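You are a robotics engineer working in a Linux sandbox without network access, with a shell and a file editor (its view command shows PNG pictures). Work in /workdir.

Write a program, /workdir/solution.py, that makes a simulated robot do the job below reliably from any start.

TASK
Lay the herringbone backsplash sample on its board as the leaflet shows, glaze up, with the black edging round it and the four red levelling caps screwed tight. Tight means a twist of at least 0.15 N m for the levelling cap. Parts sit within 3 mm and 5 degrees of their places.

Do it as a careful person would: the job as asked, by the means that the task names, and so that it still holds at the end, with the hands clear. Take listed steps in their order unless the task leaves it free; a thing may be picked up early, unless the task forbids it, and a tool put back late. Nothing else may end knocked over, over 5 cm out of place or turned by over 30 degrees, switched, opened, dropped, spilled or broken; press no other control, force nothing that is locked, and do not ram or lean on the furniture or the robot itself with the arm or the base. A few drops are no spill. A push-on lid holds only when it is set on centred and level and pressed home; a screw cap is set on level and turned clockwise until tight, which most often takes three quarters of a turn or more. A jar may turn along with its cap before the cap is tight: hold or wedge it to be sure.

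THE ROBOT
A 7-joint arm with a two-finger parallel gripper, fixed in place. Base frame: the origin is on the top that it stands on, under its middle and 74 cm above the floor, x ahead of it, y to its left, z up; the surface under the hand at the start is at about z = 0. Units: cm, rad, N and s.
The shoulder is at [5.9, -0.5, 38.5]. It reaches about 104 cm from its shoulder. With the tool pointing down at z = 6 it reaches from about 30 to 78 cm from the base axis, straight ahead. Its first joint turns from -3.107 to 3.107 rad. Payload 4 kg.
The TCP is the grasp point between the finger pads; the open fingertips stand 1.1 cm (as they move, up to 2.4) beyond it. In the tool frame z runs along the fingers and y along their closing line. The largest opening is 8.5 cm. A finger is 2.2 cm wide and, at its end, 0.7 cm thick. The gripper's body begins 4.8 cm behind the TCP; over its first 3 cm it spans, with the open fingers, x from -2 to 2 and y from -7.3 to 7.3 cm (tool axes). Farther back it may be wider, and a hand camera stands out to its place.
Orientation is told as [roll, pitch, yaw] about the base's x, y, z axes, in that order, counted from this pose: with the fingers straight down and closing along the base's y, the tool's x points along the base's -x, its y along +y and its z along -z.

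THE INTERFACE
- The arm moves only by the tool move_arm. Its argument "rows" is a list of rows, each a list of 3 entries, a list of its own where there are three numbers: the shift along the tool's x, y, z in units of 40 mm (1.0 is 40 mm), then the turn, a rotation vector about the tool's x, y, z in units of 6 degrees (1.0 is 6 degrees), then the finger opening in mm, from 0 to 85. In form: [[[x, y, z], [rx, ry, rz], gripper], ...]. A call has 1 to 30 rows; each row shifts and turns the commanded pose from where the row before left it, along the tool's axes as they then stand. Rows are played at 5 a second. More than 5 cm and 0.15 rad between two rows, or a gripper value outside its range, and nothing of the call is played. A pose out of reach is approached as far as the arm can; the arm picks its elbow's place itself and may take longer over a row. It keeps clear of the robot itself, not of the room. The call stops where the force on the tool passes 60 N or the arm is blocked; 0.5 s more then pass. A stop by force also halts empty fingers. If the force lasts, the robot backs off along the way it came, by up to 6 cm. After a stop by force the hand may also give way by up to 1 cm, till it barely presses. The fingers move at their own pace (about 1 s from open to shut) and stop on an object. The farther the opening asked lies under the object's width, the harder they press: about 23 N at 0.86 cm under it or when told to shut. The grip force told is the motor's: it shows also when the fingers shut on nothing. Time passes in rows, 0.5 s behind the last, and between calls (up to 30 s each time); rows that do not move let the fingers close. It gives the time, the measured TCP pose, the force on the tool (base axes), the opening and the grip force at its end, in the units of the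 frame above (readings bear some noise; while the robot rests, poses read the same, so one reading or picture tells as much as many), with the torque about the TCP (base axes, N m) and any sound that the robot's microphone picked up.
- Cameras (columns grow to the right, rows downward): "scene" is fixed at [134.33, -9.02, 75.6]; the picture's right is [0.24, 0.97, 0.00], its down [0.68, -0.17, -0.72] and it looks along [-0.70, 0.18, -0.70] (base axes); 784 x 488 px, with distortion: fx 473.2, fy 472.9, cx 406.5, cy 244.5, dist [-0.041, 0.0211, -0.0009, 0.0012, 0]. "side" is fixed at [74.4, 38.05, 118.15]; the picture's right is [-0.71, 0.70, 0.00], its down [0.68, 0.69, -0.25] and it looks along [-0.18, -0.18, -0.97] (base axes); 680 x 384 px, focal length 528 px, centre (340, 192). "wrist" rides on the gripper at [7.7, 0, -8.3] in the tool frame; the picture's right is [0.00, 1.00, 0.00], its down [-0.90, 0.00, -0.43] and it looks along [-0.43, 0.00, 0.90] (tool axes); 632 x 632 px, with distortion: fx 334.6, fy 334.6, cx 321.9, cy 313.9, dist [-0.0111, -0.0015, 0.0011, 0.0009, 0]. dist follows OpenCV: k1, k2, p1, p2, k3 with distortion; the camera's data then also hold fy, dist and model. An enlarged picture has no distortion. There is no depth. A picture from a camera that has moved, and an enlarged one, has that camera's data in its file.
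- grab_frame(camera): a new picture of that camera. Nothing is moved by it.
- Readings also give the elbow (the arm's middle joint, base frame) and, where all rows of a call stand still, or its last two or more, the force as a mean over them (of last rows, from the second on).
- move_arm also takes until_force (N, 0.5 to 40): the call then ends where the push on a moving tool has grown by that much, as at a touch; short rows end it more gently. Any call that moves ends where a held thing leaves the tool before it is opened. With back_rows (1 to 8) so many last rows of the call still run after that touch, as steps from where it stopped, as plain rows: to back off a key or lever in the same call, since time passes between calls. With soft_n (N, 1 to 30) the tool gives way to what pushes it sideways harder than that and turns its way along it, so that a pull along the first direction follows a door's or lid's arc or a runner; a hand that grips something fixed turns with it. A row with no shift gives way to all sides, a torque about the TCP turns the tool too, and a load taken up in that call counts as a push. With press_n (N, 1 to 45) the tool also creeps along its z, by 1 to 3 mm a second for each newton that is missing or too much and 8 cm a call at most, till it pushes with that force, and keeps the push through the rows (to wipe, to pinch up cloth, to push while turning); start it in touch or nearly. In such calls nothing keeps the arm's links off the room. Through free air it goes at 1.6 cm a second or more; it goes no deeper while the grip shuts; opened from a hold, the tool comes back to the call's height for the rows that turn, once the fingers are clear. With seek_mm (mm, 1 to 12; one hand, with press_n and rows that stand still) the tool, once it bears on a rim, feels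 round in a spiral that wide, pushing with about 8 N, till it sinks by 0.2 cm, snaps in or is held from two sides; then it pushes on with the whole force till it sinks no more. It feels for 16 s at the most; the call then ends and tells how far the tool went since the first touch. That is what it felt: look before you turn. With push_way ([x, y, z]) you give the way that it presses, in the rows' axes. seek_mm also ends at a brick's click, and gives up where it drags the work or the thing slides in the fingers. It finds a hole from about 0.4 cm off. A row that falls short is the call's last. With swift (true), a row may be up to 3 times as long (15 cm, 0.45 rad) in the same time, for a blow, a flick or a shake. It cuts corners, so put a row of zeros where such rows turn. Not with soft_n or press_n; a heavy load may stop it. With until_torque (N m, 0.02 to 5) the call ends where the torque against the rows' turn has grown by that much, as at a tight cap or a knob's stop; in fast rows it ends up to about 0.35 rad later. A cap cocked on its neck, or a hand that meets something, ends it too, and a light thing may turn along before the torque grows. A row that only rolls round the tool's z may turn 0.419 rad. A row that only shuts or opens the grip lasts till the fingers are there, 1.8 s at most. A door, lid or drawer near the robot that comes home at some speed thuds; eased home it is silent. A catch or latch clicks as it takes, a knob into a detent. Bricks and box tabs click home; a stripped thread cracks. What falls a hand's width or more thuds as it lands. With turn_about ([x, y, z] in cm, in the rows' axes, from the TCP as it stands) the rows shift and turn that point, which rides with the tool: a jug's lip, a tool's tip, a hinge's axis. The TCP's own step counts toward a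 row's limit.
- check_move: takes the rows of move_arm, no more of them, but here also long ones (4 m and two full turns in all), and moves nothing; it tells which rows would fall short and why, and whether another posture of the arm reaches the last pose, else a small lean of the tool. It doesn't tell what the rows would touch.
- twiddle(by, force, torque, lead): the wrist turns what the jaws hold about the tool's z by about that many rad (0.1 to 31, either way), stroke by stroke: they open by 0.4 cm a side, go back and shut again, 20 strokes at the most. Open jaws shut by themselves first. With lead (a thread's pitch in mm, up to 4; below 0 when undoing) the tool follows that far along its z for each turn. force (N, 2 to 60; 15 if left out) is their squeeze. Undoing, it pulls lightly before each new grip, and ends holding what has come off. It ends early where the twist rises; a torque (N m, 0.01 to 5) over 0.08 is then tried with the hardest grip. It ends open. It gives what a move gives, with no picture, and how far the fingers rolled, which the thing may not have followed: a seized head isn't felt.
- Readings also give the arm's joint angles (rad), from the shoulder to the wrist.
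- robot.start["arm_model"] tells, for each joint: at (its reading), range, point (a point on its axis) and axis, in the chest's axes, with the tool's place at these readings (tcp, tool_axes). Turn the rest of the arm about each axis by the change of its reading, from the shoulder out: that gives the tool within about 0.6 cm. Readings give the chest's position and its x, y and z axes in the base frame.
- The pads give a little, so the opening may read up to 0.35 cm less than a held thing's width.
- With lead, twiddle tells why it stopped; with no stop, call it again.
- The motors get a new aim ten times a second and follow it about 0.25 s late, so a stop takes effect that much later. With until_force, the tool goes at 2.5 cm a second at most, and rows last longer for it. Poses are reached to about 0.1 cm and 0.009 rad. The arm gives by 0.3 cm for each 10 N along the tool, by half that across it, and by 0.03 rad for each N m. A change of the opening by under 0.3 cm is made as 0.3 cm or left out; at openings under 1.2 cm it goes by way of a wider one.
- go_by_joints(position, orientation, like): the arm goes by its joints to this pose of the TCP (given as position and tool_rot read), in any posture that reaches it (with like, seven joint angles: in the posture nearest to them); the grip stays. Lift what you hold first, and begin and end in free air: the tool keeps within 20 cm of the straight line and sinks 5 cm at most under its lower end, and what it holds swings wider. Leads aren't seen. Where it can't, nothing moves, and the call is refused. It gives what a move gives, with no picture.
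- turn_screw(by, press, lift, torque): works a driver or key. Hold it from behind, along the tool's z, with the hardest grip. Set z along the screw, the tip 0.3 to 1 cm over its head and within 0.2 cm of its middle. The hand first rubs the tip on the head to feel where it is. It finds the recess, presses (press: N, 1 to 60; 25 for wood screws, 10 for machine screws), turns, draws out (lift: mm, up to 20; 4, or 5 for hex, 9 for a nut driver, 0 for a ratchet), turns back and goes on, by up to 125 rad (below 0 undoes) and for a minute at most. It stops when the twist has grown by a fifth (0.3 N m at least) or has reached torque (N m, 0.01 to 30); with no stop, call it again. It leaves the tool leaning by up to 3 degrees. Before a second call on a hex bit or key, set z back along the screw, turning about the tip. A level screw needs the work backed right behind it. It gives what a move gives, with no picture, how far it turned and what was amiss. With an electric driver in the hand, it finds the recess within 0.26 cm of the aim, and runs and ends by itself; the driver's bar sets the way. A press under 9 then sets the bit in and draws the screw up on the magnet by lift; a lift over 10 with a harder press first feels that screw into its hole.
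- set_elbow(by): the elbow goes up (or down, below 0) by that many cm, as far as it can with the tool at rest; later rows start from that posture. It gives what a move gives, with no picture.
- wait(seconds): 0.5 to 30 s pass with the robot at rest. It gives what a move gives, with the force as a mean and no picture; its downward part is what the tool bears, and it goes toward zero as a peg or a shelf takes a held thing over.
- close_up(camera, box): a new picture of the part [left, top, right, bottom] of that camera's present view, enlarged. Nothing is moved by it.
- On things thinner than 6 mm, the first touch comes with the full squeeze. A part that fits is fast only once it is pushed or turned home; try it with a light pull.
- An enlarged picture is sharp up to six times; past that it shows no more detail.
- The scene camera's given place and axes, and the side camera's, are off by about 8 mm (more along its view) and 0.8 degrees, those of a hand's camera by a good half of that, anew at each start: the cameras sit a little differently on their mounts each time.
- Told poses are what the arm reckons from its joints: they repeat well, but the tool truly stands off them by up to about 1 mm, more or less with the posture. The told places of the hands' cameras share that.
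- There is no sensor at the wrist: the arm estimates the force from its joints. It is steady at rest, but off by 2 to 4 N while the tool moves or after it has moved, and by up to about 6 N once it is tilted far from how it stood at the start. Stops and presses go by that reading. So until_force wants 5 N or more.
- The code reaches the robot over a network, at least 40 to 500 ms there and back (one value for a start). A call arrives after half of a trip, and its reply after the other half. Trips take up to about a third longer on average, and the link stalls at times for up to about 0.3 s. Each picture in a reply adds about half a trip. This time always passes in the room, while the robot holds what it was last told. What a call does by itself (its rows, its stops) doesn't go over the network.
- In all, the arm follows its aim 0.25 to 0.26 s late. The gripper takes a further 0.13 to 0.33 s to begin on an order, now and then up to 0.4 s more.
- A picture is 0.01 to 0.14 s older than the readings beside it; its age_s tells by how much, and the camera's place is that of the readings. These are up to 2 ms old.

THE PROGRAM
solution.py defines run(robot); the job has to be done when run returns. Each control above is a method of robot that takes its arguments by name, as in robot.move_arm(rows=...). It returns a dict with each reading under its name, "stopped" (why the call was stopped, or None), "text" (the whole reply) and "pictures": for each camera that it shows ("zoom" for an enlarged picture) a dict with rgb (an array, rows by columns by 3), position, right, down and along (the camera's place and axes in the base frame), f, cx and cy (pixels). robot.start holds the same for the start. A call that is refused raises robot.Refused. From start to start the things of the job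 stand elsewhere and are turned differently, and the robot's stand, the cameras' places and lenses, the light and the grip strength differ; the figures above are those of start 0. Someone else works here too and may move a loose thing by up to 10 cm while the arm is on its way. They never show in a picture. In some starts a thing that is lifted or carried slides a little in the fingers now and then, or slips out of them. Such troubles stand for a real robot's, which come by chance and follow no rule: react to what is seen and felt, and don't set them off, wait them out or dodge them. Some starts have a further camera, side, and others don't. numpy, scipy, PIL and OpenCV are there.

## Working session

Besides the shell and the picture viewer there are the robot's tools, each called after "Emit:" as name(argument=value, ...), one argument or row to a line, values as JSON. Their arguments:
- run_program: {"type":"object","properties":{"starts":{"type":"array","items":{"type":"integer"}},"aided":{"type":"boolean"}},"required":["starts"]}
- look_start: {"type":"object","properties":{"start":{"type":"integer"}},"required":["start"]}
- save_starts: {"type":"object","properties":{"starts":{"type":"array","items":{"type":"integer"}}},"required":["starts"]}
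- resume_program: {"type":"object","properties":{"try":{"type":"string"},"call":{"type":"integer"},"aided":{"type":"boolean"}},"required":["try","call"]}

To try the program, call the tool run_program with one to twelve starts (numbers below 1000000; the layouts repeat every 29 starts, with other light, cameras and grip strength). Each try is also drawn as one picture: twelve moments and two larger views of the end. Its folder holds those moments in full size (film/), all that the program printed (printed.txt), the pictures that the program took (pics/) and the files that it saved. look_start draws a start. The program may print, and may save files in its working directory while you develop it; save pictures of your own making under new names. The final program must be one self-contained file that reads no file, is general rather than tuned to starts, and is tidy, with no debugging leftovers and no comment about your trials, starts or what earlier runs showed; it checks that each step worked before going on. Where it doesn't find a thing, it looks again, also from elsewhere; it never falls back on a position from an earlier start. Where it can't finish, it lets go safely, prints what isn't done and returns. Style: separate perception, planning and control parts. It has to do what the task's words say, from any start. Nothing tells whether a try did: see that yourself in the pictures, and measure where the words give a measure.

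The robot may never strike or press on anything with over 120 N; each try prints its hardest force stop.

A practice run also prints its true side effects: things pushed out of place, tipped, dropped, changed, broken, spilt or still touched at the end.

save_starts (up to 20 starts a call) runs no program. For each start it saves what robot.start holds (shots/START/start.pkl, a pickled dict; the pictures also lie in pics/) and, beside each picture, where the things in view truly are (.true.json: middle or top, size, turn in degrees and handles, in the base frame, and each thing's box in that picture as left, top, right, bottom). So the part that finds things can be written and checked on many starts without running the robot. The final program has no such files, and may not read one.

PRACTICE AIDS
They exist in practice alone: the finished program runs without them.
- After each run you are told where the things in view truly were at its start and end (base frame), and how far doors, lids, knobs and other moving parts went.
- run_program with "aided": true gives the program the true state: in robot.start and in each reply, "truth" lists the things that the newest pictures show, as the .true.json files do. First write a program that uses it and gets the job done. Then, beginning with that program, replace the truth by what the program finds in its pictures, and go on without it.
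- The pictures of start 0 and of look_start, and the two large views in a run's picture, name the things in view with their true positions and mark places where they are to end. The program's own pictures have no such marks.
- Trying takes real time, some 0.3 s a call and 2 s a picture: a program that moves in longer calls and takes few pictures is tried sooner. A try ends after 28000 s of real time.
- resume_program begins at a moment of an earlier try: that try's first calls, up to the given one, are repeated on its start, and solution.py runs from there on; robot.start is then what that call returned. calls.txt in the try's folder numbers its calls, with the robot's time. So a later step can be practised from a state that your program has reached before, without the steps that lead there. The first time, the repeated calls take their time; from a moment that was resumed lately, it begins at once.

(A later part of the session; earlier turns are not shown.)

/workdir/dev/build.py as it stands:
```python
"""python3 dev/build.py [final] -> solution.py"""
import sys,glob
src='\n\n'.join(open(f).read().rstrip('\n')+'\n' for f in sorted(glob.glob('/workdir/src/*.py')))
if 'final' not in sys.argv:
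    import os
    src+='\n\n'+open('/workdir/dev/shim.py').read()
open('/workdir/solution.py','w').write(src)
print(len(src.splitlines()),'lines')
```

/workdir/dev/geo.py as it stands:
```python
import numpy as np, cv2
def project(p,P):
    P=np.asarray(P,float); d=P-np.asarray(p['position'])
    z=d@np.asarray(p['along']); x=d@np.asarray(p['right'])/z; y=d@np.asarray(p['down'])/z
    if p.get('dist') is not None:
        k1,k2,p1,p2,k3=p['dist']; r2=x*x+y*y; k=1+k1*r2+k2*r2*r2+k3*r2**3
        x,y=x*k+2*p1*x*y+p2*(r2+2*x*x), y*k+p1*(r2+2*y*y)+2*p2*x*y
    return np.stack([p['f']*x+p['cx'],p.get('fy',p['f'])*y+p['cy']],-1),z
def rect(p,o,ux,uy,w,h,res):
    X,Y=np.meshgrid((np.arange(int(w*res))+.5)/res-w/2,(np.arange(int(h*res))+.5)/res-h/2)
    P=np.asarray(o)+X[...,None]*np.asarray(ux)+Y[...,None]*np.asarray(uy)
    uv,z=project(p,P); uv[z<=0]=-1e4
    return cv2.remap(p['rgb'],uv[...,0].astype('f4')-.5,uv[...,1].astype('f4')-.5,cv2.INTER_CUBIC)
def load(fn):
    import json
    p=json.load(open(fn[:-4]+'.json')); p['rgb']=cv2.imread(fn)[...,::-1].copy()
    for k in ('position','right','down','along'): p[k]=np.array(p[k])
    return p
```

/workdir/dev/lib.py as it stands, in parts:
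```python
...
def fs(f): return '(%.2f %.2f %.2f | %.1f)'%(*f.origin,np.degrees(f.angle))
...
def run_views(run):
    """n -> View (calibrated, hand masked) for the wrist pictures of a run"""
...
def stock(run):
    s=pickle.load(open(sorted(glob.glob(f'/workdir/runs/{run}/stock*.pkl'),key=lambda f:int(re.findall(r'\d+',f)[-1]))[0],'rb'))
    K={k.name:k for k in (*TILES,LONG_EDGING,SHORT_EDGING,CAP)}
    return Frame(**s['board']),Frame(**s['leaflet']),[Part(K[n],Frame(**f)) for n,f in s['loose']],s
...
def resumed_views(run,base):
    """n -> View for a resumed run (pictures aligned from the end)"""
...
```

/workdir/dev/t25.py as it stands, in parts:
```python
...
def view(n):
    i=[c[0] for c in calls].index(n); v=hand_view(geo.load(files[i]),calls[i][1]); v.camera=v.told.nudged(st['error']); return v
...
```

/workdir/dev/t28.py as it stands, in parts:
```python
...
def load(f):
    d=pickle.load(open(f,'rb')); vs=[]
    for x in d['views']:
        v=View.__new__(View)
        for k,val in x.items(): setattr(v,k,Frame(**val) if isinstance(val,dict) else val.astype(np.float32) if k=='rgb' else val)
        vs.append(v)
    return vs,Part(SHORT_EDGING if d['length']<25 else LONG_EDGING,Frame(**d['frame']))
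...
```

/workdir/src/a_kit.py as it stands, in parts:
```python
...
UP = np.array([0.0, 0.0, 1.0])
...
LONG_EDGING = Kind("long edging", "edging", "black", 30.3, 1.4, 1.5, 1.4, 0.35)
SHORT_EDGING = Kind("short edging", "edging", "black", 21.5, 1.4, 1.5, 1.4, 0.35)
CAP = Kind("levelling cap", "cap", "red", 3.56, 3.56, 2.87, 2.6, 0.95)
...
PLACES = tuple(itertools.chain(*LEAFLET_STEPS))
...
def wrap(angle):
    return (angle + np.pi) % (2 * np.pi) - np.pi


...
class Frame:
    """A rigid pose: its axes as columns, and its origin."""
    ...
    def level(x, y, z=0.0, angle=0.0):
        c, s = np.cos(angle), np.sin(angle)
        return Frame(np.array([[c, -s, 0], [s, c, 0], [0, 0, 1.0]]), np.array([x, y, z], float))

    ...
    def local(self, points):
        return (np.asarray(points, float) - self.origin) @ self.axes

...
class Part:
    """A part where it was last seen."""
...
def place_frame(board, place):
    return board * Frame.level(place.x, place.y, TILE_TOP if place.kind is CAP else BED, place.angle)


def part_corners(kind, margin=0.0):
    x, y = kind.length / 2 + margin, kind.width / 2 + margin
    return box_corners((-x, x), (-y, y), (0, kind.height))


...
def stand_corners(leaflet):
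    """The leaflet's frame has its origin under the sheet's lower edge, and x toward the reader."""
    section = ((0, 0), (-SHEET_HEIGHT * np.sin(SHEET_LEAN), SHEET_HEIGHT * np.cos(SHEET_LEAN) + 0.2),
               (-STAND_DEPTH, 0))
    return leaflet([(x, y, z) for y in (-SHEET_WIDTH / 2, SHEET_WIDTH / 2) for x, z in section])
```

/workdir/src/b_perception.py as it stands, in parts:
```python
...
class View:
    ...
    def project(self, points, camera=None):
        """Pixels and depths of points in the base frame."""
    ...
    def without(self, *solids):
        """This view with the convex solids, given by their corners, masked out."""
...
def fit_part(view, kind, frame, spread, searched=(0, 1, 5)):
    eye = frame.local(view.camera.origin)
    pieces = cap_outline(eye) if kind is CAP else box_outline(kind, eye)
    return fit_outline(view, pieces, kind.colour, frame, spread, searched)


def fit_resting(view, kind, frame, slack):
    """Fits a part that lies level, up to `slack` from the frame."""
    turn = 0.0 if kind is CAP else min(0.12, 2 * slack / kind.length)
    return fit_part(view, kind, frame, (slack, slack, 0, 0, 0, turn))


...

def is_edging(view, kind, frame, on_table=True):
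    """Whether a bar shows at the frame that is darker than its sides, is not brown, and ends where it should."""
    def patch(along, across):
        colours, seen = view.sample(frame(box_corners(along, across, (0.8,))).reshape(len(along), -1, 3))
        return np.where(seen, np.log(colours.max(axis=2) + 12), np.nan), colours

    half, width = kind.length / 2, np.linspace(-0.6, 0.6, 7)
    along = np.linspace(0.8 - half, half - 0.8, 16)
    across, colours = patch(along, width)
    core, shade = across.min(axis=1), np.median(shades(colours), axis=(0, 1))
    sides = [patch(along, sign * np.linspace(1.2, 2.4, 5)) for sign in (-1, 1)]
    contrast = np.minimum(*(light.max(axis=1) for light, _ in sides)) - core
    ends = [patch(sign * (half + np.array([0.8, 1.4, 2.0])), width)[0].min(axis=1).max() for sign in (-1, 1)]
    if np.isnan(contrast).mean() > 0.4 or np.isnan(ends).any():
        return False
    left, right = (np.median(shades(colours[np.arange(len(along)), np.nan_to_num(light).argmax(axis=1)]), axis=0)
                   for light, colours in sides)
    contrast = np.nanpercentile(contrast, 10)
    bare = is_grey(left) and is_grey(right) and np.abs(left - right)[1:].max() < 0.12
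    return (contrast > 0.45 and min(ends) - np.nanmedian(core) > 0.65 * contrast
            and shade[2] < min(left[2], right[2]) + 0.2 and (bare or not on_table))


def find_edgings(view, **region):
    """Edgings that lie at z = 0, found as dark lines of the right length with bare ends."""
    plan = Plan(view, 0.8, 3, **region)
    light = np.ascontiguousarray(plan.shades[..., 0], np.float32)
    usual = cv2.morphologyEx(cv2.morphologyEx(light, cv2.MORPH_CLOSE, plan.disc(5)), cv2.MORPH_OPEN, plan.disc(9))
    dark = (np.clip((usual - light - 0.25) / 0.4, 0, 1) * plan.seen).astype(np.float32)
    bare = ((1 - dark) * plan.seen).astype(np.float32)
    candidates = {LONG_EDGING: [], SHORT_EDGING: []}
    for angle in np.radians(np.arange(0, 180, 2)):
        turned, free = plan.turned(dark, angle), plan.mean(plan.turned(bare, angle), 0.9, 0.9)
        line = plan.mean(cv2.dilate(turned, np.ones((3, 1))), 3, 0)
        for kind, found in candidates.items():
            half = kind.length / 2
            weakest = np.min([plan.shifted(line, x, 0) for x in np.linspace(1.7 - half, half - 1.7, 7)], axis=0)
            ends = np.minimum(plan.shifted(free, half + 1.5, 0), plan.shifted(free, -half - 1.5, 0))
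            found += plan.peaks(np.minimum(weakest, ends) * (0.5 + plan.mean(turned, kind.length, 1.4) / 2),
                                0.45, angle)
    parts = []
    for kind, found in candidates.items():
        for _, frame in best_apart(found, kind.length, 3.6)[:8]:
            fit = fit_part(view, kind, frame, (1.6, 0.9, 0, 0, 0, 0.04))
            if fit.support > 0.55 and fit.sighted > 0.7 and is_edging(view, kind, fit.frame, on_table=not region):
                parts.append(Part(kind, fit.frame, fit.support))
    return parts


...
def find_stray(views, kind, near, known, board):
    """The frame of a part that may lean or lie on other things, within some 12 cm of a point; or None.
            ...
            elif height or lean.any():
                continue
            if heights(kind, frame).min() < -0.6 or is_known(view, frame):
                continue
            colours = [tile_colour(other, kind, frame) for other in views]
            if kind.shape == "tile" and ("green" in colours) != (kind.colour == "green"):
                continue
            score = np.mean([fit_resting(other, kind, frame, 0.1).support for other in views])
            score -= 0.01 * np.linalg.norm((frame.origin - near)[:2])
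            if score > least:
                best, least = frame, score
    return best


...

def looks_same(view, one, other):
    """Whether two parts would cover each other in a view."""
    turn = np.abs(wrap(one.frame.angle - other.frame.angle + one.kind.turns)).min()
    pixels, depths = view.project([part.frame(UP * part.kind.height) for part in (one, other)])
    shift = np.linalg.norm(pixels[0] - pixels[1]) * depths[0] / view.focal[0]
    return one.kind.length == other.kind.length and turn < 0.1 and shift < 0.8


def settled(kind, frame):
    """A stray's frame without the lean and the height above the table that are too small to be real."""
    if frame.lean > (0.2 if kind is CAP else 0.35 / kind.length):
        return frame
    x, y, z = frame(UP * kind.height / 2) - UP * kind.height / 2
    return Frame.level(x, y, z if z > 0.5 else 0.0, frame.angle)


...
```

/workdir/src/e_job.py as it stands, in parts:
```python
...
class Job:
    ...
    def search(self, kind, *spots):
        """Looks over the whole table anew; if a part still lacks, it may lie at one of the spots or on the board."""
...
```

```bash
cd /workdir; grep -E "measure_roll ->|FAKED|left the tool|^ *!|next_move|find_stray|touch ->" runs/032_start2914/log.txt | cut -c1-130; grep -n -A12 "> trace  long edging" runs/017_start2052/log.txt | grep pic | head -12;  grep -n -B25 -A8 "> trace  green tile(74.43" runs/019_start2910/log.txt | cut -c1-170
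```

```text
  = find_stray  -> None 
  = find_stray  -> (27.26 44.83 -0.00|40.7) 
  = measure_roll -> 3.428 
 = next_move  -> SHIFT short edging(27.26 44.83 0.00|40.7)* hold<0.00 -0.83 3.05 h0.00 p-0.00 r0.35> o3.1 -> (29.03 45.10 0.61|40.
  = find_stray  -> (28.32 45.90 0.00|40.6) 
  = measure_roll -> 2.094 
 = next_move  -> SHIFT short edging(28.32 45.90 0.00|40.6)* hold<0.00 -0.83 3.05 h0.00 p-0.00 r0.35> o3.1 -> (28.09 44.17 0.61|40.
  = find_stray  -> (29.56 42.62 0.00|42.5) 
  = measure_roll -> -1.571 
 = next_move  -> SHIFT short edging(29.56 42.62 0.00|42.5)* hold<0.00 0.83 3.05 h0.00 p-0.00 r-0.35> o3.1 -> (29.80 42.36 0.61|42.
  = find_stray  -> None 
  = find_stray  -> (29.56 42.55 -0.00|42.7) 
  = measure_roll -> -1.571 
 = next_move  -> SHIFT short edging(29.56 42.55 0.00|42.7)* hold<0.00 0.83 3.05 h0.00 p-0.00 r-0.35> o3.1 -> (29.80 42.29 0.61|42.
  = find_stray  -> (30.29 41.62 -0.00|44.4) 
  = measure_roll -> 0.000 
 = next_move  -> LAY short edging(30.50 41.51 -0.00|42.4) hold<0.00 0.00 2.77 h0.00 p-0.00 r0.00> o2.8 -> (62.33 7.71 1.60|42.3) c
   = touch -> -0.033 
   = touch -> -0.043 
796-  #363 pic wrist w8.52
798-  #365 pic wrist w8.52
801-  #367 pic wrist w8.52
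803-  #369 pic wrist w8.52
818-  #376 pic wrist w8.52
820-  #378 pic wrist w8.52
823-  #380 pic wrist w8.52
825-  #382 pic wrist w8.52
840-  #389 pic wrist w8.52
842-  #391 pic wrist w8.52
845-  #393 pic wrist w8.52
847-  #395 pic wrist w8.52
319-  > put_back  green tile(74.51 -1.12 -0.00|124.7)
320-   #166 move_ t355 <74.55 -1.12 7.46 h-0.96 p-0.00 r-0.00> F[0.0, -2.1, -1.2] M-0.21 w5.74 q3 0.33 q7 -0.81  
321- ! carry a move was stopped: stopped in row 5: the held thing left the tool; the commanded pose is now the measured one
322- > trace  green tile(74.58 -1.12 1.60|0.0)* <74.58 -1.11 7.48 h-0.96 p-0.00 r-0.00>
323-  #167 move_ t357 <74.16 -0.61 17.13 h-0.96 p-0.00 r-0.00> F[0.7, -1.2, -0.7] M0.11 w5.74 q3 0.34 q7 -0.83  
324-  #168 move_ t358 <74.20 -0.64 17.16 h-0.96 p-0.00 r-0.00> F[1.0, -1.4, 0.1] M-0.04 w8.51 q3 0.34 q7 -0.83  
325-  #169 pic wrist w8.51
326-  #170 move_ t362 <74.05 -1.25 17.08 h0.24 p-0.00 r-0.00> F[-0.5, -1.1, -1.2] M0.06 w8.51 q3 0.12 q7 0.30  
327-  #171 pic wrist w8.51
328-  = find_stray  -> (74.43 -1.22 -0.07|123.7 lean0.071) [3.7s]
329- = trace -> True [3.7s]
330- = next_move  -> SHIFT green tile(74.43 -1.22 -0.07|123.7 lean0.071)* hold<0.00 0.00 2.39 h-3.14 p-0.00 r0.00> o6.3 -> (74.43 -1.22 0.00|123.7) c51.0 
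331- > carry  SHIFT green tile(74.43 -1.22 -0.07|123.7 lean0.071)* hold<0.00 0.00 2.39 h-3.14 p-0.00 r0.00> o6.3 -> (74.43 -1.22 0.00|123.7) c51.0
332-  > pick  SHIFT green tile(74.43 -1.22 -0.07|123.7 lean0.071)* hold<0.00 0.00 2.39 h-3.14 p-0.00 r0.00> o6.3 -> (74.43 -1.22 0.00|123.7) c51.0
333-   #172 move_ t369 <74.32 -1.23 7.50 h-0.98 p-0.03 r0.06> F[1.7, -1.7, -0.6] M0.05 w8.51 q3 0.28 q7 -0.76  
334-   #173 move_ t371 <74.34 -1.22 7.53 h-0.98 p-0.03 r0.06> F[1.2, -1.3, -0.7] M0.05 w6.31 q3 0.28 q7 -0.76  
335-   #174 move_ t374 <74.38 -1.23 2.34 h-0.98 p-0.03 r0.06> F[0.2, -2.1, 2.0] M0.03 w6.31 q3 0.27 q7 -0.76  
336-   #175 move_ t375 <74.39 -1.26 2.38 h-0.98 p-0.03 r0.06> F[-0.6, -2.0, 2.6] M0.01 w4.90 q3 0.27 q7 -0.76  
337-  > hover  SHIFT green tile(74.43 -1.22 -0.07|123.7 lean0.071)* hold<0.00 0.00 2.39 h-3.14 p-0.00 r0.00> o6.3 -> (74.43 -1.22 0.00|123.7) c51.0
338-   #176 move_ t377 <74.31 -1.31 7.87 h-0.98 p-0.03 r0.06> F[0.7, -1.0, -2.3] M-0.02 w4.90 q3 0.28 q7 -0.77  
339-   #177 move_ t378 <74.43 -1.13 7.55 h-0.98 p-0.00 r-0.00> F[0.5, -0.8, -1.3] M-0.10 w4.90 q3 0.32 q7 -0.83  
340-  > set_down  SHIFT green tile(74.43 -1.22 -0.07|123.7 lean0.071)* hold<0.00 0.00 2.39 h-3.14 p-0.00 r0.00> o6.3 -> (74.43 -1.22 0.00|123.7) c51.0
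341-   #178 move_ t379 <74.47 -1.13 7.22 h-0.98 p-0.00 r-0.00> F[0.1, -2.1, 0.5] M0.00 w4.90 q3 0.32 q7 -0.83  
342-   #179 move_ t382 <74.50 -1.13 2.65 h-0.98 p-0.01 r0.00> F[-0.5, -1.7, 2.6] M0.09 w4.90 q3 0.30 q7 -0.82  
343-   #180 move_ t384 <74.44 -1.13 2.50 h-0.98 p-0.01 r0.00> F[0.0, -2.0, -0.3] M-0.08 w5.74 q3 0.30 q7 -0.82  
344: > trace  green tile(74.43 -1.22 0.00|123.7)* <74.43 -1.22 2.44 h-0.98 p-0.00 r0.00>
345-  #181 move_ t385 <74.45 -1.11 7.54 h-0.98 p-0.01 r0.00> F[-0.5, -2.0, -2.7] M-0.18 w5.74 q3 0.35 q7 -0.81  
346-  #182 move_ t387 <74.07 -0.64 15.60 h-0.98 p-0.01 r0.00> F[-0.4, -1.5, -0.9] M-0.01 w5.74 q3 0.35 q7 -0.83  
347-  #183 move_ t388 <74.10 -0.67 15.62 h-0.98 p-0.01 r0.00> F[-0.6, -1.4, -0.3] M-0.08 w8.51 q3 0.35 q7 -0.83  
348-  #184 pic wrist w8.51
349-  #185 move_ t392 <73.90 -1.30 15.45 h0.22 p-0.00 r0.00> F[0.1, -2.3, -1.7] M-0.05 w8.51 q3 0.13 q7 0.29  
350-  #186 pic wrist w8.51
351-  = find_stray  -> (74.40 -1.19 -0.01|124.1 lean0.032) [3.8s]
352-  > update  view186
```

```bash
cd /workdir/dev && cat > t32.py <<'E'
from lib import *
run='017_start2052'; board,leaf,loose,st=stock(run); V=run_views(run)
fr=Frame.level(20.32,-54.25,0,np.radians(48.1)); ims=[]
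for n in (363,365,367,369):
    v=V[n].without(stand_corners(leaf)); im=(v.rgb*(0.6+0.4*(v.open[...,None]>0))).astype(np.uint8)[...,::-1].copy()
    for u in v.project(fr(part_corners(LONG_EDGING)))[0]: cv2.circle(im,tuple(np.rint(u).astype(int).tolist()),2,(255,0,255),-1)
    fit=fit_part(v,LONG_EDGING,fr,(1.6,.9,0,0,0,.04)); print(n,fs(fit.frame),round(fit.support,2),round(fit.sighted,2),is_edging(v,LONG_EDGING,fit.frame,False),[fs(p.frame) for p in find_edgings(v,centre=(20.9,-53),radius=28)])
    ims.append(cv2.resize(im,(474,474)))
cv2.imwrite('o.png',np.vstack([np.hstack(ims[:2]),np.hstack(ims[2:])]))
E
python3 t32.py
```

```text
363 (19.88 -54.12 -0.00 | 47.5) 0.6 1.0 False []
365 (19.44 -55.29 0.00 | 47.3) 0.45 1.0 False []
367 (20.34 -54.25 0.00 | 48.1) 0.7 1.0 True ['(20.33 -54.25 0.00 | 48.0)']
369 (19.35 -54.73 -0.00 | 47.4) 0.85 1.0 False []
```

View /workdir/dev/o.png

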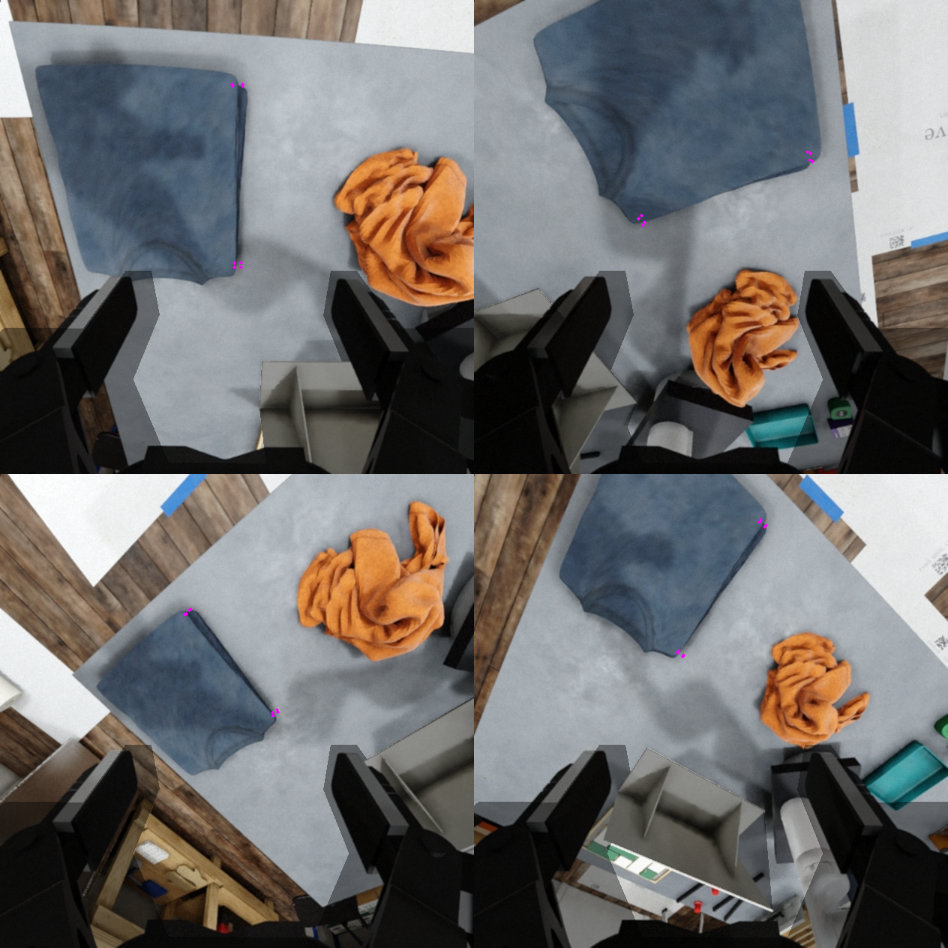

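```bash
cd /workdir && echo '{"base":"019_start2908","laid":12,"upto":15,"strays":[],"faults":{"12":[["lift",4.5],["way",0.5]],"13":[["way",0.85]],"14":[["way",1.0,[1.0,1.0,0]]]},"rolls":[]}' > dev/scenario.json && python3 dev/build.py
```

```text
2420 lines
```

Emit:
resume_program(
  try="019_start2908",
  call=290,
)

```text
start 2908: the program ran to its end; ended at 1986 s after 807 calls; force stops 0; side effects: none; picture: runs/033_start2908/film.png
truly, at the start (base frame, cm): tile sample board middle [45.8, -11.6, 2.1], turned 45.0 degrees; white half tile middle [90.9, 18.8, 0.5], turned -135.0 degrees; white tile middle [40.2, -40.2, 0.5], turned 55.0 degrees; white tile middle [7.8, -46.7, 0.5], turned 166.0 degrees; white tile middle [32.5, -35.1, 0.5], turned 24.0 degrees; white tile middle [27.3, -46.7, 0.5], turned 147.0 degrees; white half tile middle [64.5, 0.8, 0.5], turned 48.0 degrees; green tile middle [28.3, -27.1, 0.5], turned 47.0 degrees; green half tile middle [56.5, 8.1, 0.5], turned 33.0 degrees; green tile middle [13.9, -35.4, 0.5], turned -117.0 degrees; green tile middle [20.9, -18.5, 0.5], turned 115.0 degrees; green half tile middle [71.2, -10.9, 0.5], turned -171.0 degrees; green tile middle [2.9, -26.2, 0.5], turned -5.0 degrees; short black edging middle [76.4, 10.0, 0.8], turned 46.0 degrees; short black edging middle [76.7, 14.3, 0.8], turned 45.0 degrees; long black edging middle [75.5, 21.9, 0.8], turned 42.0 degrees
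truly, at the end (base frame, cm): tile sample board middle [45.8, -11.6, 2.1], turned 45.0 degrees; white half tile middle [40.7, -6.4, 2.1], turned 135.0 degrees; white tile middle [54.1, -4.7, 2.1], turned 135.0 degrees; white tile middle [54.1, -12.3, 2.1], turned 135.0 degrees; white tile middle [38.8, -12.2, 2.1], turned -46.0 degrees; white tile middle [38.8, -19.8, 2.1], turned 134.0 degrees; white half tile middle [52.1, -18.0, 2.1], turned 44.0 degrees; green tile middle [46.4, -16.1, 2.1], turned -136.0 degrees; green half tile middle [33.1, -14.0, 2.1], turned -44.0 degrees; green tile middle [46.3, -23.7, 2.1], turned 45.0 degrees; green tile middle [46.5, -8.4, 2.1], turned -135.0 degrees; green half tile middle [59.8, -10.4, 2.1], turned 134.0 degrees; green tile middle [46.5, -0.8, 2.1], turned 45.0 degrees; short black edging middle [76.4, 10.0, 0.8], turned 46.0 degrees; short black edging middle [76.7, 14.3, 0.8], turned 45.0 degrees; long black edging middle [57.4, 10.4, 0.7], turned -92.0 degrees
Stopped: long edging at (0.0, 11.8) on the board: staged drop
Not done: long edging at (0.0, 11.8) on the board
Not done: short edging at (-14.4, 0.2) on the board
Not done: short edging at (14.4, 0.2) on the board
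Not done: levelling cap at (-8.1, 5.4) on the board
Not done: levelling cap at (8.1, 5.4) on the board
Not done: levelling cap at (-8.1, -5.4) on the board
Not done: levelling cap at (8.1, -5.4) on the board
```

```bash
cd /workdir; grep -E "measure_roll ->|FAKED|DROP|left the tool|^ *!|next_move|find_stray|touch ->|> search" runs/033_start2908/log.txt | cut -c1-175 | head -90
```

```text
 = next_move  -> LAY long edging(75.63 21.88 -0.00|131.8) hold<2.10 -0.00 2.77 h-3.14 p-0.00 r0.00> o2.8 -> (38.33 -4.01 1.60|-135.4) c5.2 
 = next_move  -> LAY long edging(75.44 21.80 0.00|131.7) hold<1.00 -0.00 2.77 h-3.14 p-0.00 r0.00> o2.8 -> (38.33 -4.01 1.60|-135.4) c3.5 
  DROP at <74.85 22.56 7.35 h-0.84 p-0.00 r-0.00>
 ! carry staged drop
  = find_stray  -> (75.49 21.78 -0.00|131.6) 
  = measure_roll -> 0.000 
 = next_move  -> LAY long edging(75.48 21.78 -0.00|131.6) hold<2.10 -0.00 2.77 h-3.14 p-0.00 r0.00> o2.8 -> (38.33 -4.01 1.60|-135.4) c5.2 
  DROP at <55.36 8.92 7.91 h-0.03 p-0.00 r-0.00>
 ! carry staged drop
  = find_stray  -> None 
  = find_stray  -> None 
 > search  long edging [57.528, 8.878, 1.6]
   = find_stray  -> None 
   = find_stray  -> None 
   = find_stray  -> None 
   = find_stray  -> None 
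   = find_stray  -> None 
   = find_stray  -> None 
 = next_move  -> None 
 > search  long edging
   = find_stray  -> None 
   = find_stray  -> None 
   = find_stray  -> None 
   = find_stray  -> None 
 = next_move  -> None 
 > search  long edging
   = find_stray  -> None 
   = find_stray  -> None 
   = find_stray  -> None 
   = find_stray  -> None 
 = next_move  -> None 
 > search  long edging
   = find_stray  -> None 
   = find_stray  -> None 
   = find_stray  -> None 
   = find_stray  -> None 
 = next_move  -> None 
 > search  long edging
   = find_stray  -> None 
   = find_stray  -> None 
   = find_stray  -> None 
   = find_stray  -> None 
 = next_move  -> None 
 > search  long edging
   = find_stray  -> None 
   = find_stray  -> None 
   = find_stray  -> None 
   = find_stray  -> None 
 = next_move  -> None 
 > search  long edging
   = find_stray  -> None 
   = find_stray  -> None 
   = find_stray  -> None 
   = find_stray  -> None 
 = next_move  -> None 
 > search  long edging
   = find_stray  -> None 
   = find_stray  -> None 
   = find_stray  -> None 
   = find_stray  -> None 
 = next_move  -> None 
 > search  long edging
   = find_stray  -> None 
   = find_stray  -> None 
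   = find_stray  -> None 
   = find_stray  -> None 
 = next_move  -> None 
 > search  long edging
   = find_stray  -> None 
   = find_stray  -> None 
   = find_stray  -> None 
   = find_stray  -> None 
 = next_move  -> None 
 > search  long edging
   = find_stray  -> None 
   = find_stray  -> None 
   = find_stray  -> None 
   = find_stray  -> None 
 = next_move  -> None 
 > search  long edging
   = find_stray  -> None 
   = find_stray  -> None 
   = find_stray  -> None 
   = find_stray  -> None 
 = next_move  -> None 
 > search  long edging
   = find_stray  -> None 
   = find_stray  -> None 
   = find_stray  -> None 
   = find_stray  -> (61.17 10.12 1.40|178.0 lean0.036) 
```

View /workdir/runs/033_start2908/film.png

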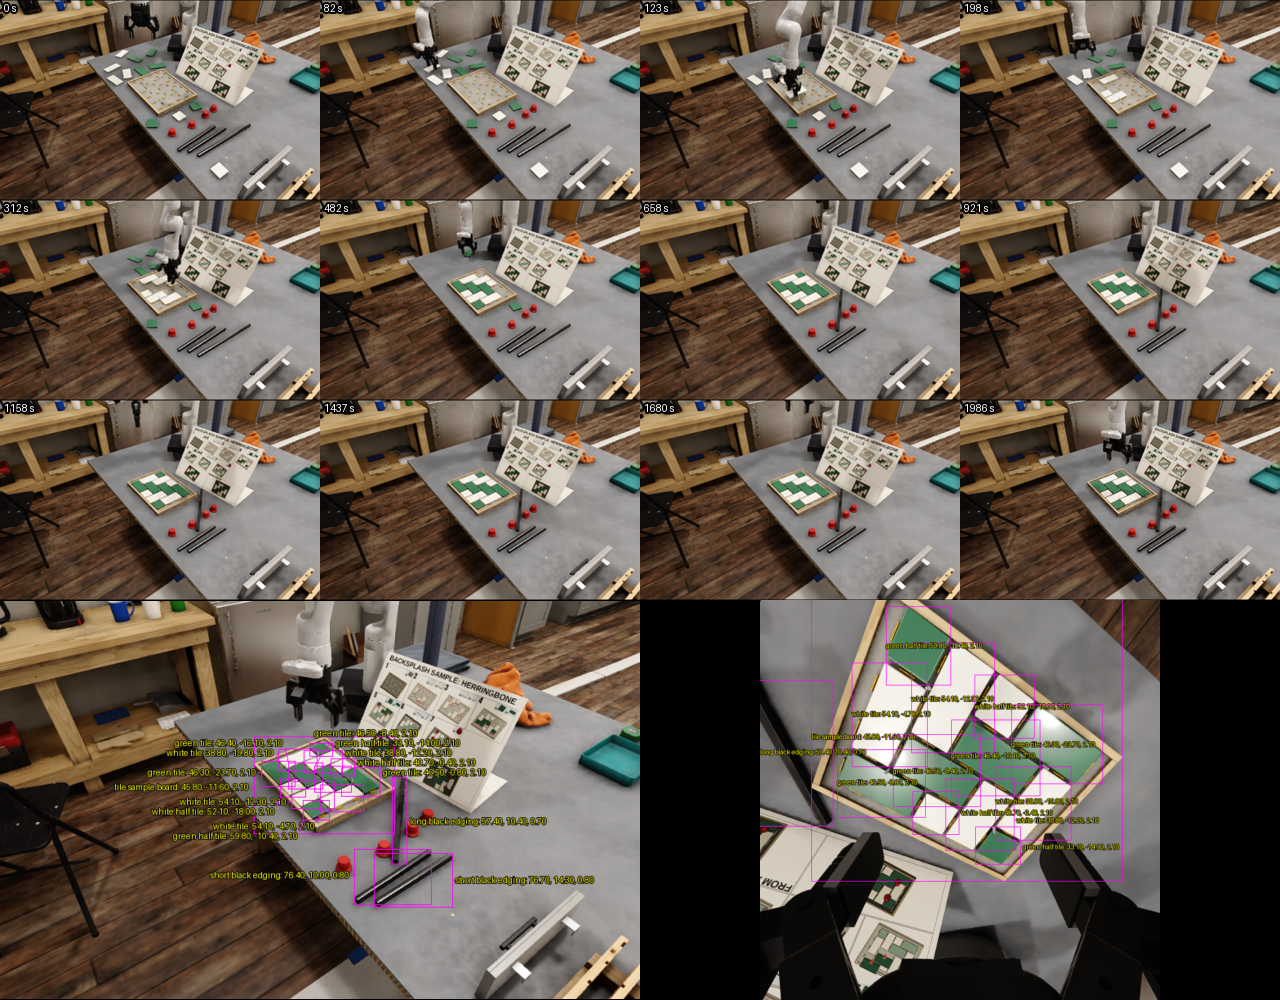

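```bash
cd /workdir; grep -nE "pic wrist|find_stray|DROP" runs/033_start2908/log.txt | awk '/DROP/{c++} c>=2' | head -12; grep -E "measure_roll ->|FAKED|DROP|left the tool|^ *!|next_move|find_stray|touch ->|> search" runs/033_start2908/log.txt | cut -c1-175 | tail -n +90 | grep -v None; cd dev; cat > t32.py <<'E'
from lib import *
run='033_start2908'; board,leaf,loose,st=stock('019_start2908'); V=resumed_views(run,'019_start2908')
L=open(f'/workdir/runs/{run}/log.txt').read(); ns=[int(x) for x in re.findall(r'#(\d+) pic wrist',L.split('DROP')[2])][:4]
fr=Frame.level(57.4,10.4,0,np.radians(-2)); ims=[]
for n in ns:
    v=V[n].without(stand_corners(leaf)); im=(v.rgb*(0.6+0.4*(v.open[...,None]>0))).astype(np.uint8)[...,::-1].copy()
    for u in v.project(fr(part_corners(LONG_EDGING)))[0]: cv2.circle(im,tuple(np.rint(u).astype(int).tolist()),2,(255,0,255),-1)
    fit=fit_part(v,LONG_EDGING,fr,(1.6,.9,0,0,0,.04)); print(n,fs(fit.frame),round(fit.support,2),round(fit.sighted,2),is_edging(v,LONG_EDGING,fit.frame,False),[fs(p.frame) for p in find_edgings(v,centre=(57.5,8.9),radius=28)])
    ims.append(cv2.resize(im,(560,560)))
cv2.imwrite('o.png',np.vstack([np.hstack(ims[:2]),np.hstack(ims[2:])]))
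E
python3 t32.py
```

```text
85:  DROP at <55.36 8.92 7.91 h-0.03 p-0.00 r-0.00>
95:  #60 pic wrist w8.51
98:  #63 pic wrist w8.51
99:  = find_stray  -> None 
101:  #65 pic wrist w8.51
103:  #67 pic wrist w8.51
104:  = find_stray  -> None 
109:   #69 pic wrist w8.51
111:   #71 pic wrist w8.51
113:   #73 pic wrist w8.51
115:   #75 pic wrist w8.51
117:   #77 pic wrist w8.51
   = find_stray  -> (61.17 10.12 1.40|178.0 lean0.036) 
 > search  long edging [61.169, 10.119, 1.403]
 > search  long edging
 > search  long edging
 > search  long edging
 > search  long edging
 > search  long edging
 > search  long edging
! lay long edging at (0.0, 11.8) on the board: staged drop
60 (57.74 10.10 0.00 | -2.9) 0.63 0.95 False []
63 (57.52 10.21 -0.00 | -1.8) 1.0 1.0 False ['(76.51 9.93 -0.00 | 136.5)', '(76.88 14.30 -0.00 | 134.5)']
65 (57.42 10.24 0.00 | -1.9) 0.89 0.9 False ['(76.47 9.96 0.00 | 136.6)', '(76.84 14.21 0.00 | 135.1)']
67 (57.54 9.98 -0.00 | -3.2) 0.6 1.0 False ['(76.69 14.15 -0.00 | 132.7)', '(76.64 10.04 -0.00 | 136.5)']
```

View /workdir/dev/o.png

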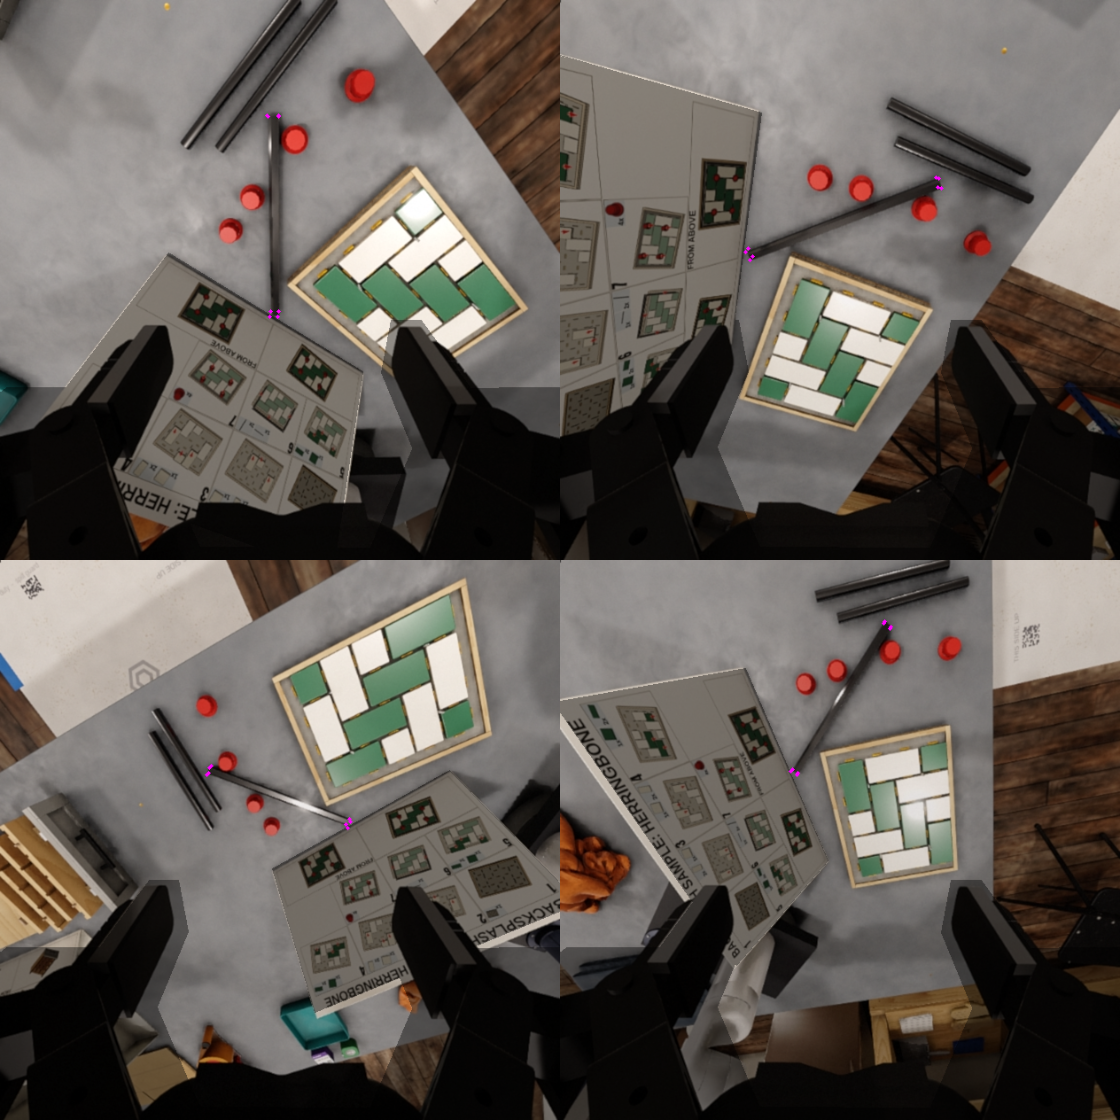

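```bash
cd /workdir && python3 - <<'E'
p='src/b_perception.py'; s=open(p).read()
def rep(a,b):
    global s
    assert s.count(a)==1,a
    s=s.replace(a,b)
rep('''def is_edging(view, kind, frame, on_table=True):
    """Whether a bar shows at the frame that is darker than its sides, is not brown, and ends where it should."""
''','''def is_edging(view, kind, frame, astray=False):
    """Whether a bar shows at the frame that is darker than its sides, is not brown, and ends where it should.

    One that has gone astray need not lie on the bare table, and one of its ends may be hidden.
    """
''')
rep("or np.isnan(ends).any():","or np.isnan(ends).sum() > astray:")
rep("and min(ends) - np.nanmedian(core)","and np.nanmin(ends) - np.nanmedian(core)")
rep("(bare or not on_table))","(bare or astray))")
rep("    bare = ((1 - dark) * plan.seen).astype(np.float32)\n","    bare = ((1 - dark) * (plan.seen | bool(region))).astype(np.float32)\n")
rep("is_edging(view, kind, fit.frame, on_table=not region)","is_edging(view, kind, fit.frame, astray=bool(region))")
rep('''    """Edgings that lie at z = 0, found as dark lines of the right length with bare ends."""''',
'''    """Edgings that lie at z = 0, found as dark lines of the right length. A region is given for one gone astray."""''')
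old=s[s.index("def looks_same("):s.index("def settled(")]
rep(old,'''def looks_same(view, one, other):
    """Whether a part would be covered, in a view, by another of its size or by a longer edging."""
    spare = (other.kind.length - one.kind.length) / 2
    if spare < 0 or (spare and not one.kind.shape == other.kind.shape == "edging"):
        return False
    along = np.clip(other.frame.local(one.frame.origin)[0], -spare, spare)
    pixels, depths = view.project([one.frame(UP * one.kind.height), other.frame([along, 0, other.kind.height])])
    shift = np.linalg.norm(pixels[0] - pixels[1]) * depths[0] / view.focal[0]
    return shift < 0.8 and np.abs(wrap(one.frame.angle - other.frame.angle + one.kind.turns)).min() < 0.1


''')
open(p,'w').write(s)
E
cd dev; cat > t32.py <<'E'
from lib import *
run='033_start2908'; board,leaf,loose,st=stock('019_start2908'); V=resumed_views(run,'019_start2908')
known=[p for p in loose if p.kind in (CAP,SHORT_EDGING)]+[Part(p.kind,place_frame(board,p)) for p in PLACES[:12]]
L=open(f'/workdir/runs/{run}/log.txt').read().split('DROP')[2].split('\n'); pics=[];k=0
for l in L:
    m=re.search(r'#(\d+) pic wrist',l)
    if m: pics.append(int(m[1]))
    m=re.search(r'> trace +(.*?)\((\S+) (\S+) (\S+)\|',l)
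    if m: near=np.array([float(m[i]) for i in (2,3,4)])
    if '= find_stray' in l:
        views=[V[n].without(stand_corners(leaf)) for n in pics[-2:]]
        f=find_stray(views,LONG_EDGING,near,known,board); g=find_stray(views,SHORT_EDGING,near,known+[Part(LONG_EDGING,Frame.level(57.45,10.25,0,np.radians(-1.9)))],board)
        print(pics[-2:],near[:2],f and (fs(f),round(f.lean,3)),'| short:',g and fs(g),[[ (round(x.support,2)) for x in [fit_resting(v,LONG_EDGING,Frame.level(57.45,10.25,0,np.radians(-1.9)),.1)]] for v in views]); k+=1
        if k>15: break
E
python3 t32.py
```

```text
[60, 63] [57.53  8.88] ('(57.74 10.10 0.00 | 177.1)', 0.0) | short: None [[np.float64(0.5)], [np.float64(1.0)]]
[65, 67] [57.53  8.88] None | short: None [[np.float64(0.89)], [np.float64(0.6)]]
[87, 89] [57.53  8.88] ('(57.66 10.08 0.00 | 177.1)', 0.0) | short: None [[np.float64(0.94)], [np.float64(0.5)]]
[91, 93] [57.53  8.88] ('(56.66 9.84 2.04 | 177.1)', 0.034) | short: None [[np.float64(0.94)], [np.float64(0.53)]]
[95, 97] [ 40.11 -17.21] None | short: None [[np.float64(1.0)], [np.float64(0.6)]]
[99, 101] [ 40.11 -17.21] None | short: None [[np.float64(1.0)], [np.float64(0.89)]]
[103, 106] [51.51 -5.98] ('(57.48 10.27 0.00 | -1.8)', 0.0) | short: None [[np.float64(0.94)], [np.float64(0.6)]]
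[108, 110] [51.51 -5.98] ('(56.94 8.93 2.49 | 177.8)', 0.01) | short: None [[np.float64(0.94)], [np.float64(0.53)]]
[130, 132] [ 40.11 -17.21] None | short: None [[np.float64(1.0)], [np.float64(0.71)]]
[134, 136] [ 40.11 -17.21] ('(55.05 8.99 2.09 | -1.9)', 0.005) | short: None [[np.float64(0.9)], [np.float64(0.88)]]
[138, 140] [51.51 -5.98] ('(57.30 9.95 0.84 | 179.0)', 0.031) | short: None [[np.float64(0.94)], [np.float64(0.88)]]
[142, 144] [51.51 -5.98] ('(57.45 10.29 0.00 | -1.8)', 0.0) | short: None [[np.float64(0.94)], [np.float64(0.89)]]
[164, 166] [ 40.11 -17.21] None | short: None [[np.float64(0.0)], [np.float64(0.75)]]
[168, 170] [ 40.11 -17.21] None | short: None [[np.float64(0.94)], [np.float64(0.9)]]
[172, 174] [51.51 -5.98] None | short: None [[np.float64(0.6)], [np.float64(0.6)]]
[176, 178] [51.51 -5.98] ('(57.49 10.08 -0.00 | 179.7)', 0.0) | short: None [[np.float64(0.63)], [np.float64(0.7)]]
```

```bash
cd /workdir; python3 - <<'E'
p='src/b_perception.py'; s=open(p).read()
a='''            score -= 0.01 * np.linalg.norm((frame.origin - near)[:2])
'''
b='''            score -= 0.01 * np.linalg.norm((frame.origin - near)[:2])
            score += 0.15 * (kind.shape == "edging" and frame.origin[2] == 0)  # the views tell its height poorly
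'''
assert s.count(a)==1
open(p,'w').write(s.replace(a,b))
E
cd dev; python3 t32.py | cut -c1-100
```

```text
[60, 63] [57.53  8.88] ('(57.74 10.10 0.00 | 177.1)', 0.0) | short: None [[np.float64(0.5)], [np.flo
[65, 67] [57.53  8.88] None | short: None [[np.float64(0.89)], [np.float64(0.6)]]
[87, 89] [57.53  8.88] ('(57.66 10.08 0.00 | 177.1)', 0.0) | short: None [[np.float64(0.94)], [np.fl
[91, 93] [57.53  8.88] ('(56.66 9.84 2.04 | 177.1)', 0.034) | short: None [[np.float64(0.94)], [np.f
[95, 97] [ 40.11 -17.21] None | short: None [[np.float64(1.0)], [np.float64(0.6)]]
[99, 101] [ 40.11 -17.21] None | short: None [[np.float64(1.0)], [np.float64(0.89)]]
[103, 106] [51.51 -5.98] ('(57.48 10.27 0.00 | -1.8)', 0.0) | short: None [[np.float64(0.94)], [np.f
[108, 110] [51.51 -5.98] ('(56.94 8.93 2.49 | 177.8)', 0.01) | short: None [[np.float64(0.94)], [np.
[130, 132] [ 40.11 -17.21] None | short: None [[np.float64(1.0)], [np.float64(0.71)]]
[134, 136] [ 40.11 -17.21] ('(55.05 8.99 2.09 | -1.9)', 0.005) | short: None [[np.float64(0.9)], [np
[138, 140] [51.51 -5.98] ('(57.30 9.95 0.84 | 179.0)', 0.031) | short: None [[np.float64(0.94)], [np
[142, 144] [51.51 -5.98] ('(57.45 10.29 0.00 | -1.8)', 0.0) | short: None [[np.float64(0.94)], [np.f
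[164, 166] [ 40.11 -17.21] None | short: None [[np.float64(0.0)], [np.float64(0.75)]]
[168, 170] [ 40.11 -17.21] None | short: None [[np.float64(0.94)], [np.float64(0.9)]]
[172, 174] [51.51 -5.98] None | short: None [[np.float64(0.6)], [np.float64(0.6)]]
[176, 178] [51.51 -5.98] ('(57.49 10.08 -0.00 | 179.7)', 0.0) | short: None [[np.float64(0.63)], [np
```

```bash
cd /workdir && sed -i '/the views tell its height poorly/d' src/b_perception.py && python3 - <<'E'
import json
s=json.load(open('dev/scenario.json')); s['attempts']=16; json.dump(s,open('dev/scenario.json','w')); print(s)
E
python3 dev/build.py
```

```text
{'base': '019_start2908', 'laid': 12, 'upto': 15, 'strays': [], 'faults': {'12': [['lift', 4.5], ['way', 0.5]], '13': [['way', 0.85]], '14': [['way', 1.0, [1.0, 1.0, 0]]]}, 'rolls': [], 'attempts': 16}
2426 lines
```

Emit:
resume_program(
  try="019_start2908",
  call=290,
)

```text
start 2908: the program ran to its end; ended at 1032 s after 282 calls; force stops 0; side effects: none; picture: runs/034_start2908/film.png
truly, at the start (base frame, cm): tile sample board middle [45.8, -11.6, 2.1], turned 45.0 degrees; white half tile middle [90.9, 18.8, 0.5], turned -135.0 degrees; white tile middle [40.2, -40.2, 0.5], turned 55.0 degrees; white tile middle [7.8, -46.7, 0.5], turned 166.0 degrees; white tile middle [32.5, -35.1, 0.5], turned 24.0 degrees; white tile middle [27.3, -46.7, 0.5], turned 147.0 degrees; white half tile middle [64.5, 0.8, 0.5], turned 48.0 degrees; green tile middle [28.3, -27.1, 0.5], turned 47.0 degrees; green half tile middle [56.5, 8.1, 0.5], turned 33.0 degrees; green tile middle [13.9, -35.4, 0.5], turned -117.0 degrees; green tile middle [20.9, -18.5, 0.5], turned 115.0 degrees; green half tile middle [71.2, -10.9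, 0.5], turned -171.0 degrees; green tile middle [2.9, -26.2, 0.5], turned -5.0 degrees; short black edging middle [76.4, 10.0, 0.8], turned 46.0 degrees; short black edging middle [76.7, 14.3, 0.8], turned 45.0 degrees; long black edging middle [75.5, 21.9, 0.8], turned 42.0 degrees
truly, at the end (base frame, cm): tile sample board middle [45.8, -11.6, 2.1], turned 45.0 degrees; white half tile middle [40.7, -6.4, 2.1], turned 135.0 degrees; white tile middle [54.1, -4.7, 2.1], turned 135.0 degrees; white tile middle [54.1, -12.3, 2.1], turned 135.0 degrees; white tile middle [38.8, -12.2, 2.1], turned -46.0 degrees; white tile middle [38.8, -19.8, 2.1], turned 134.0 degrees; white half tile middle [52.1, -18.0, 2.1], turned 44.0 degrees; green tile middle [46.4, -16.1, 2.1], turned -136.0 degrees; green half tile middle [33.1, -14.0, 2.1], turned -44.0 degrees; green tile middle [46.3, -23.7, 2.1], turned 45.0 degrees; green tile middle [46.5, -8.4, 2.1], turned -135.0 degrees; green half tile middle [59.8, -10.4, 2.1], turned 134.0 degrees; green tile middle [46.5, -0.8, 2.1], turned 45.0 degrees; short black edging middle [35.9, -22.2, 2.4], turned 45.0 degrees; short black edging middle [56.5, -1.9, 2.4], turned 44.0 degrees; long black edging middle [38.2, -3.8, 2.4], turned 135.0 degrees
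Not done: levelling cap at (-8.1, 5.4) on the board
Not done: levelling cap at (8.1, 5.4) on the board
Not done: levelling cap at (-8.1, -5.4) on the board
Not done: levelling cap at (8.1, -5.4) on the board
```

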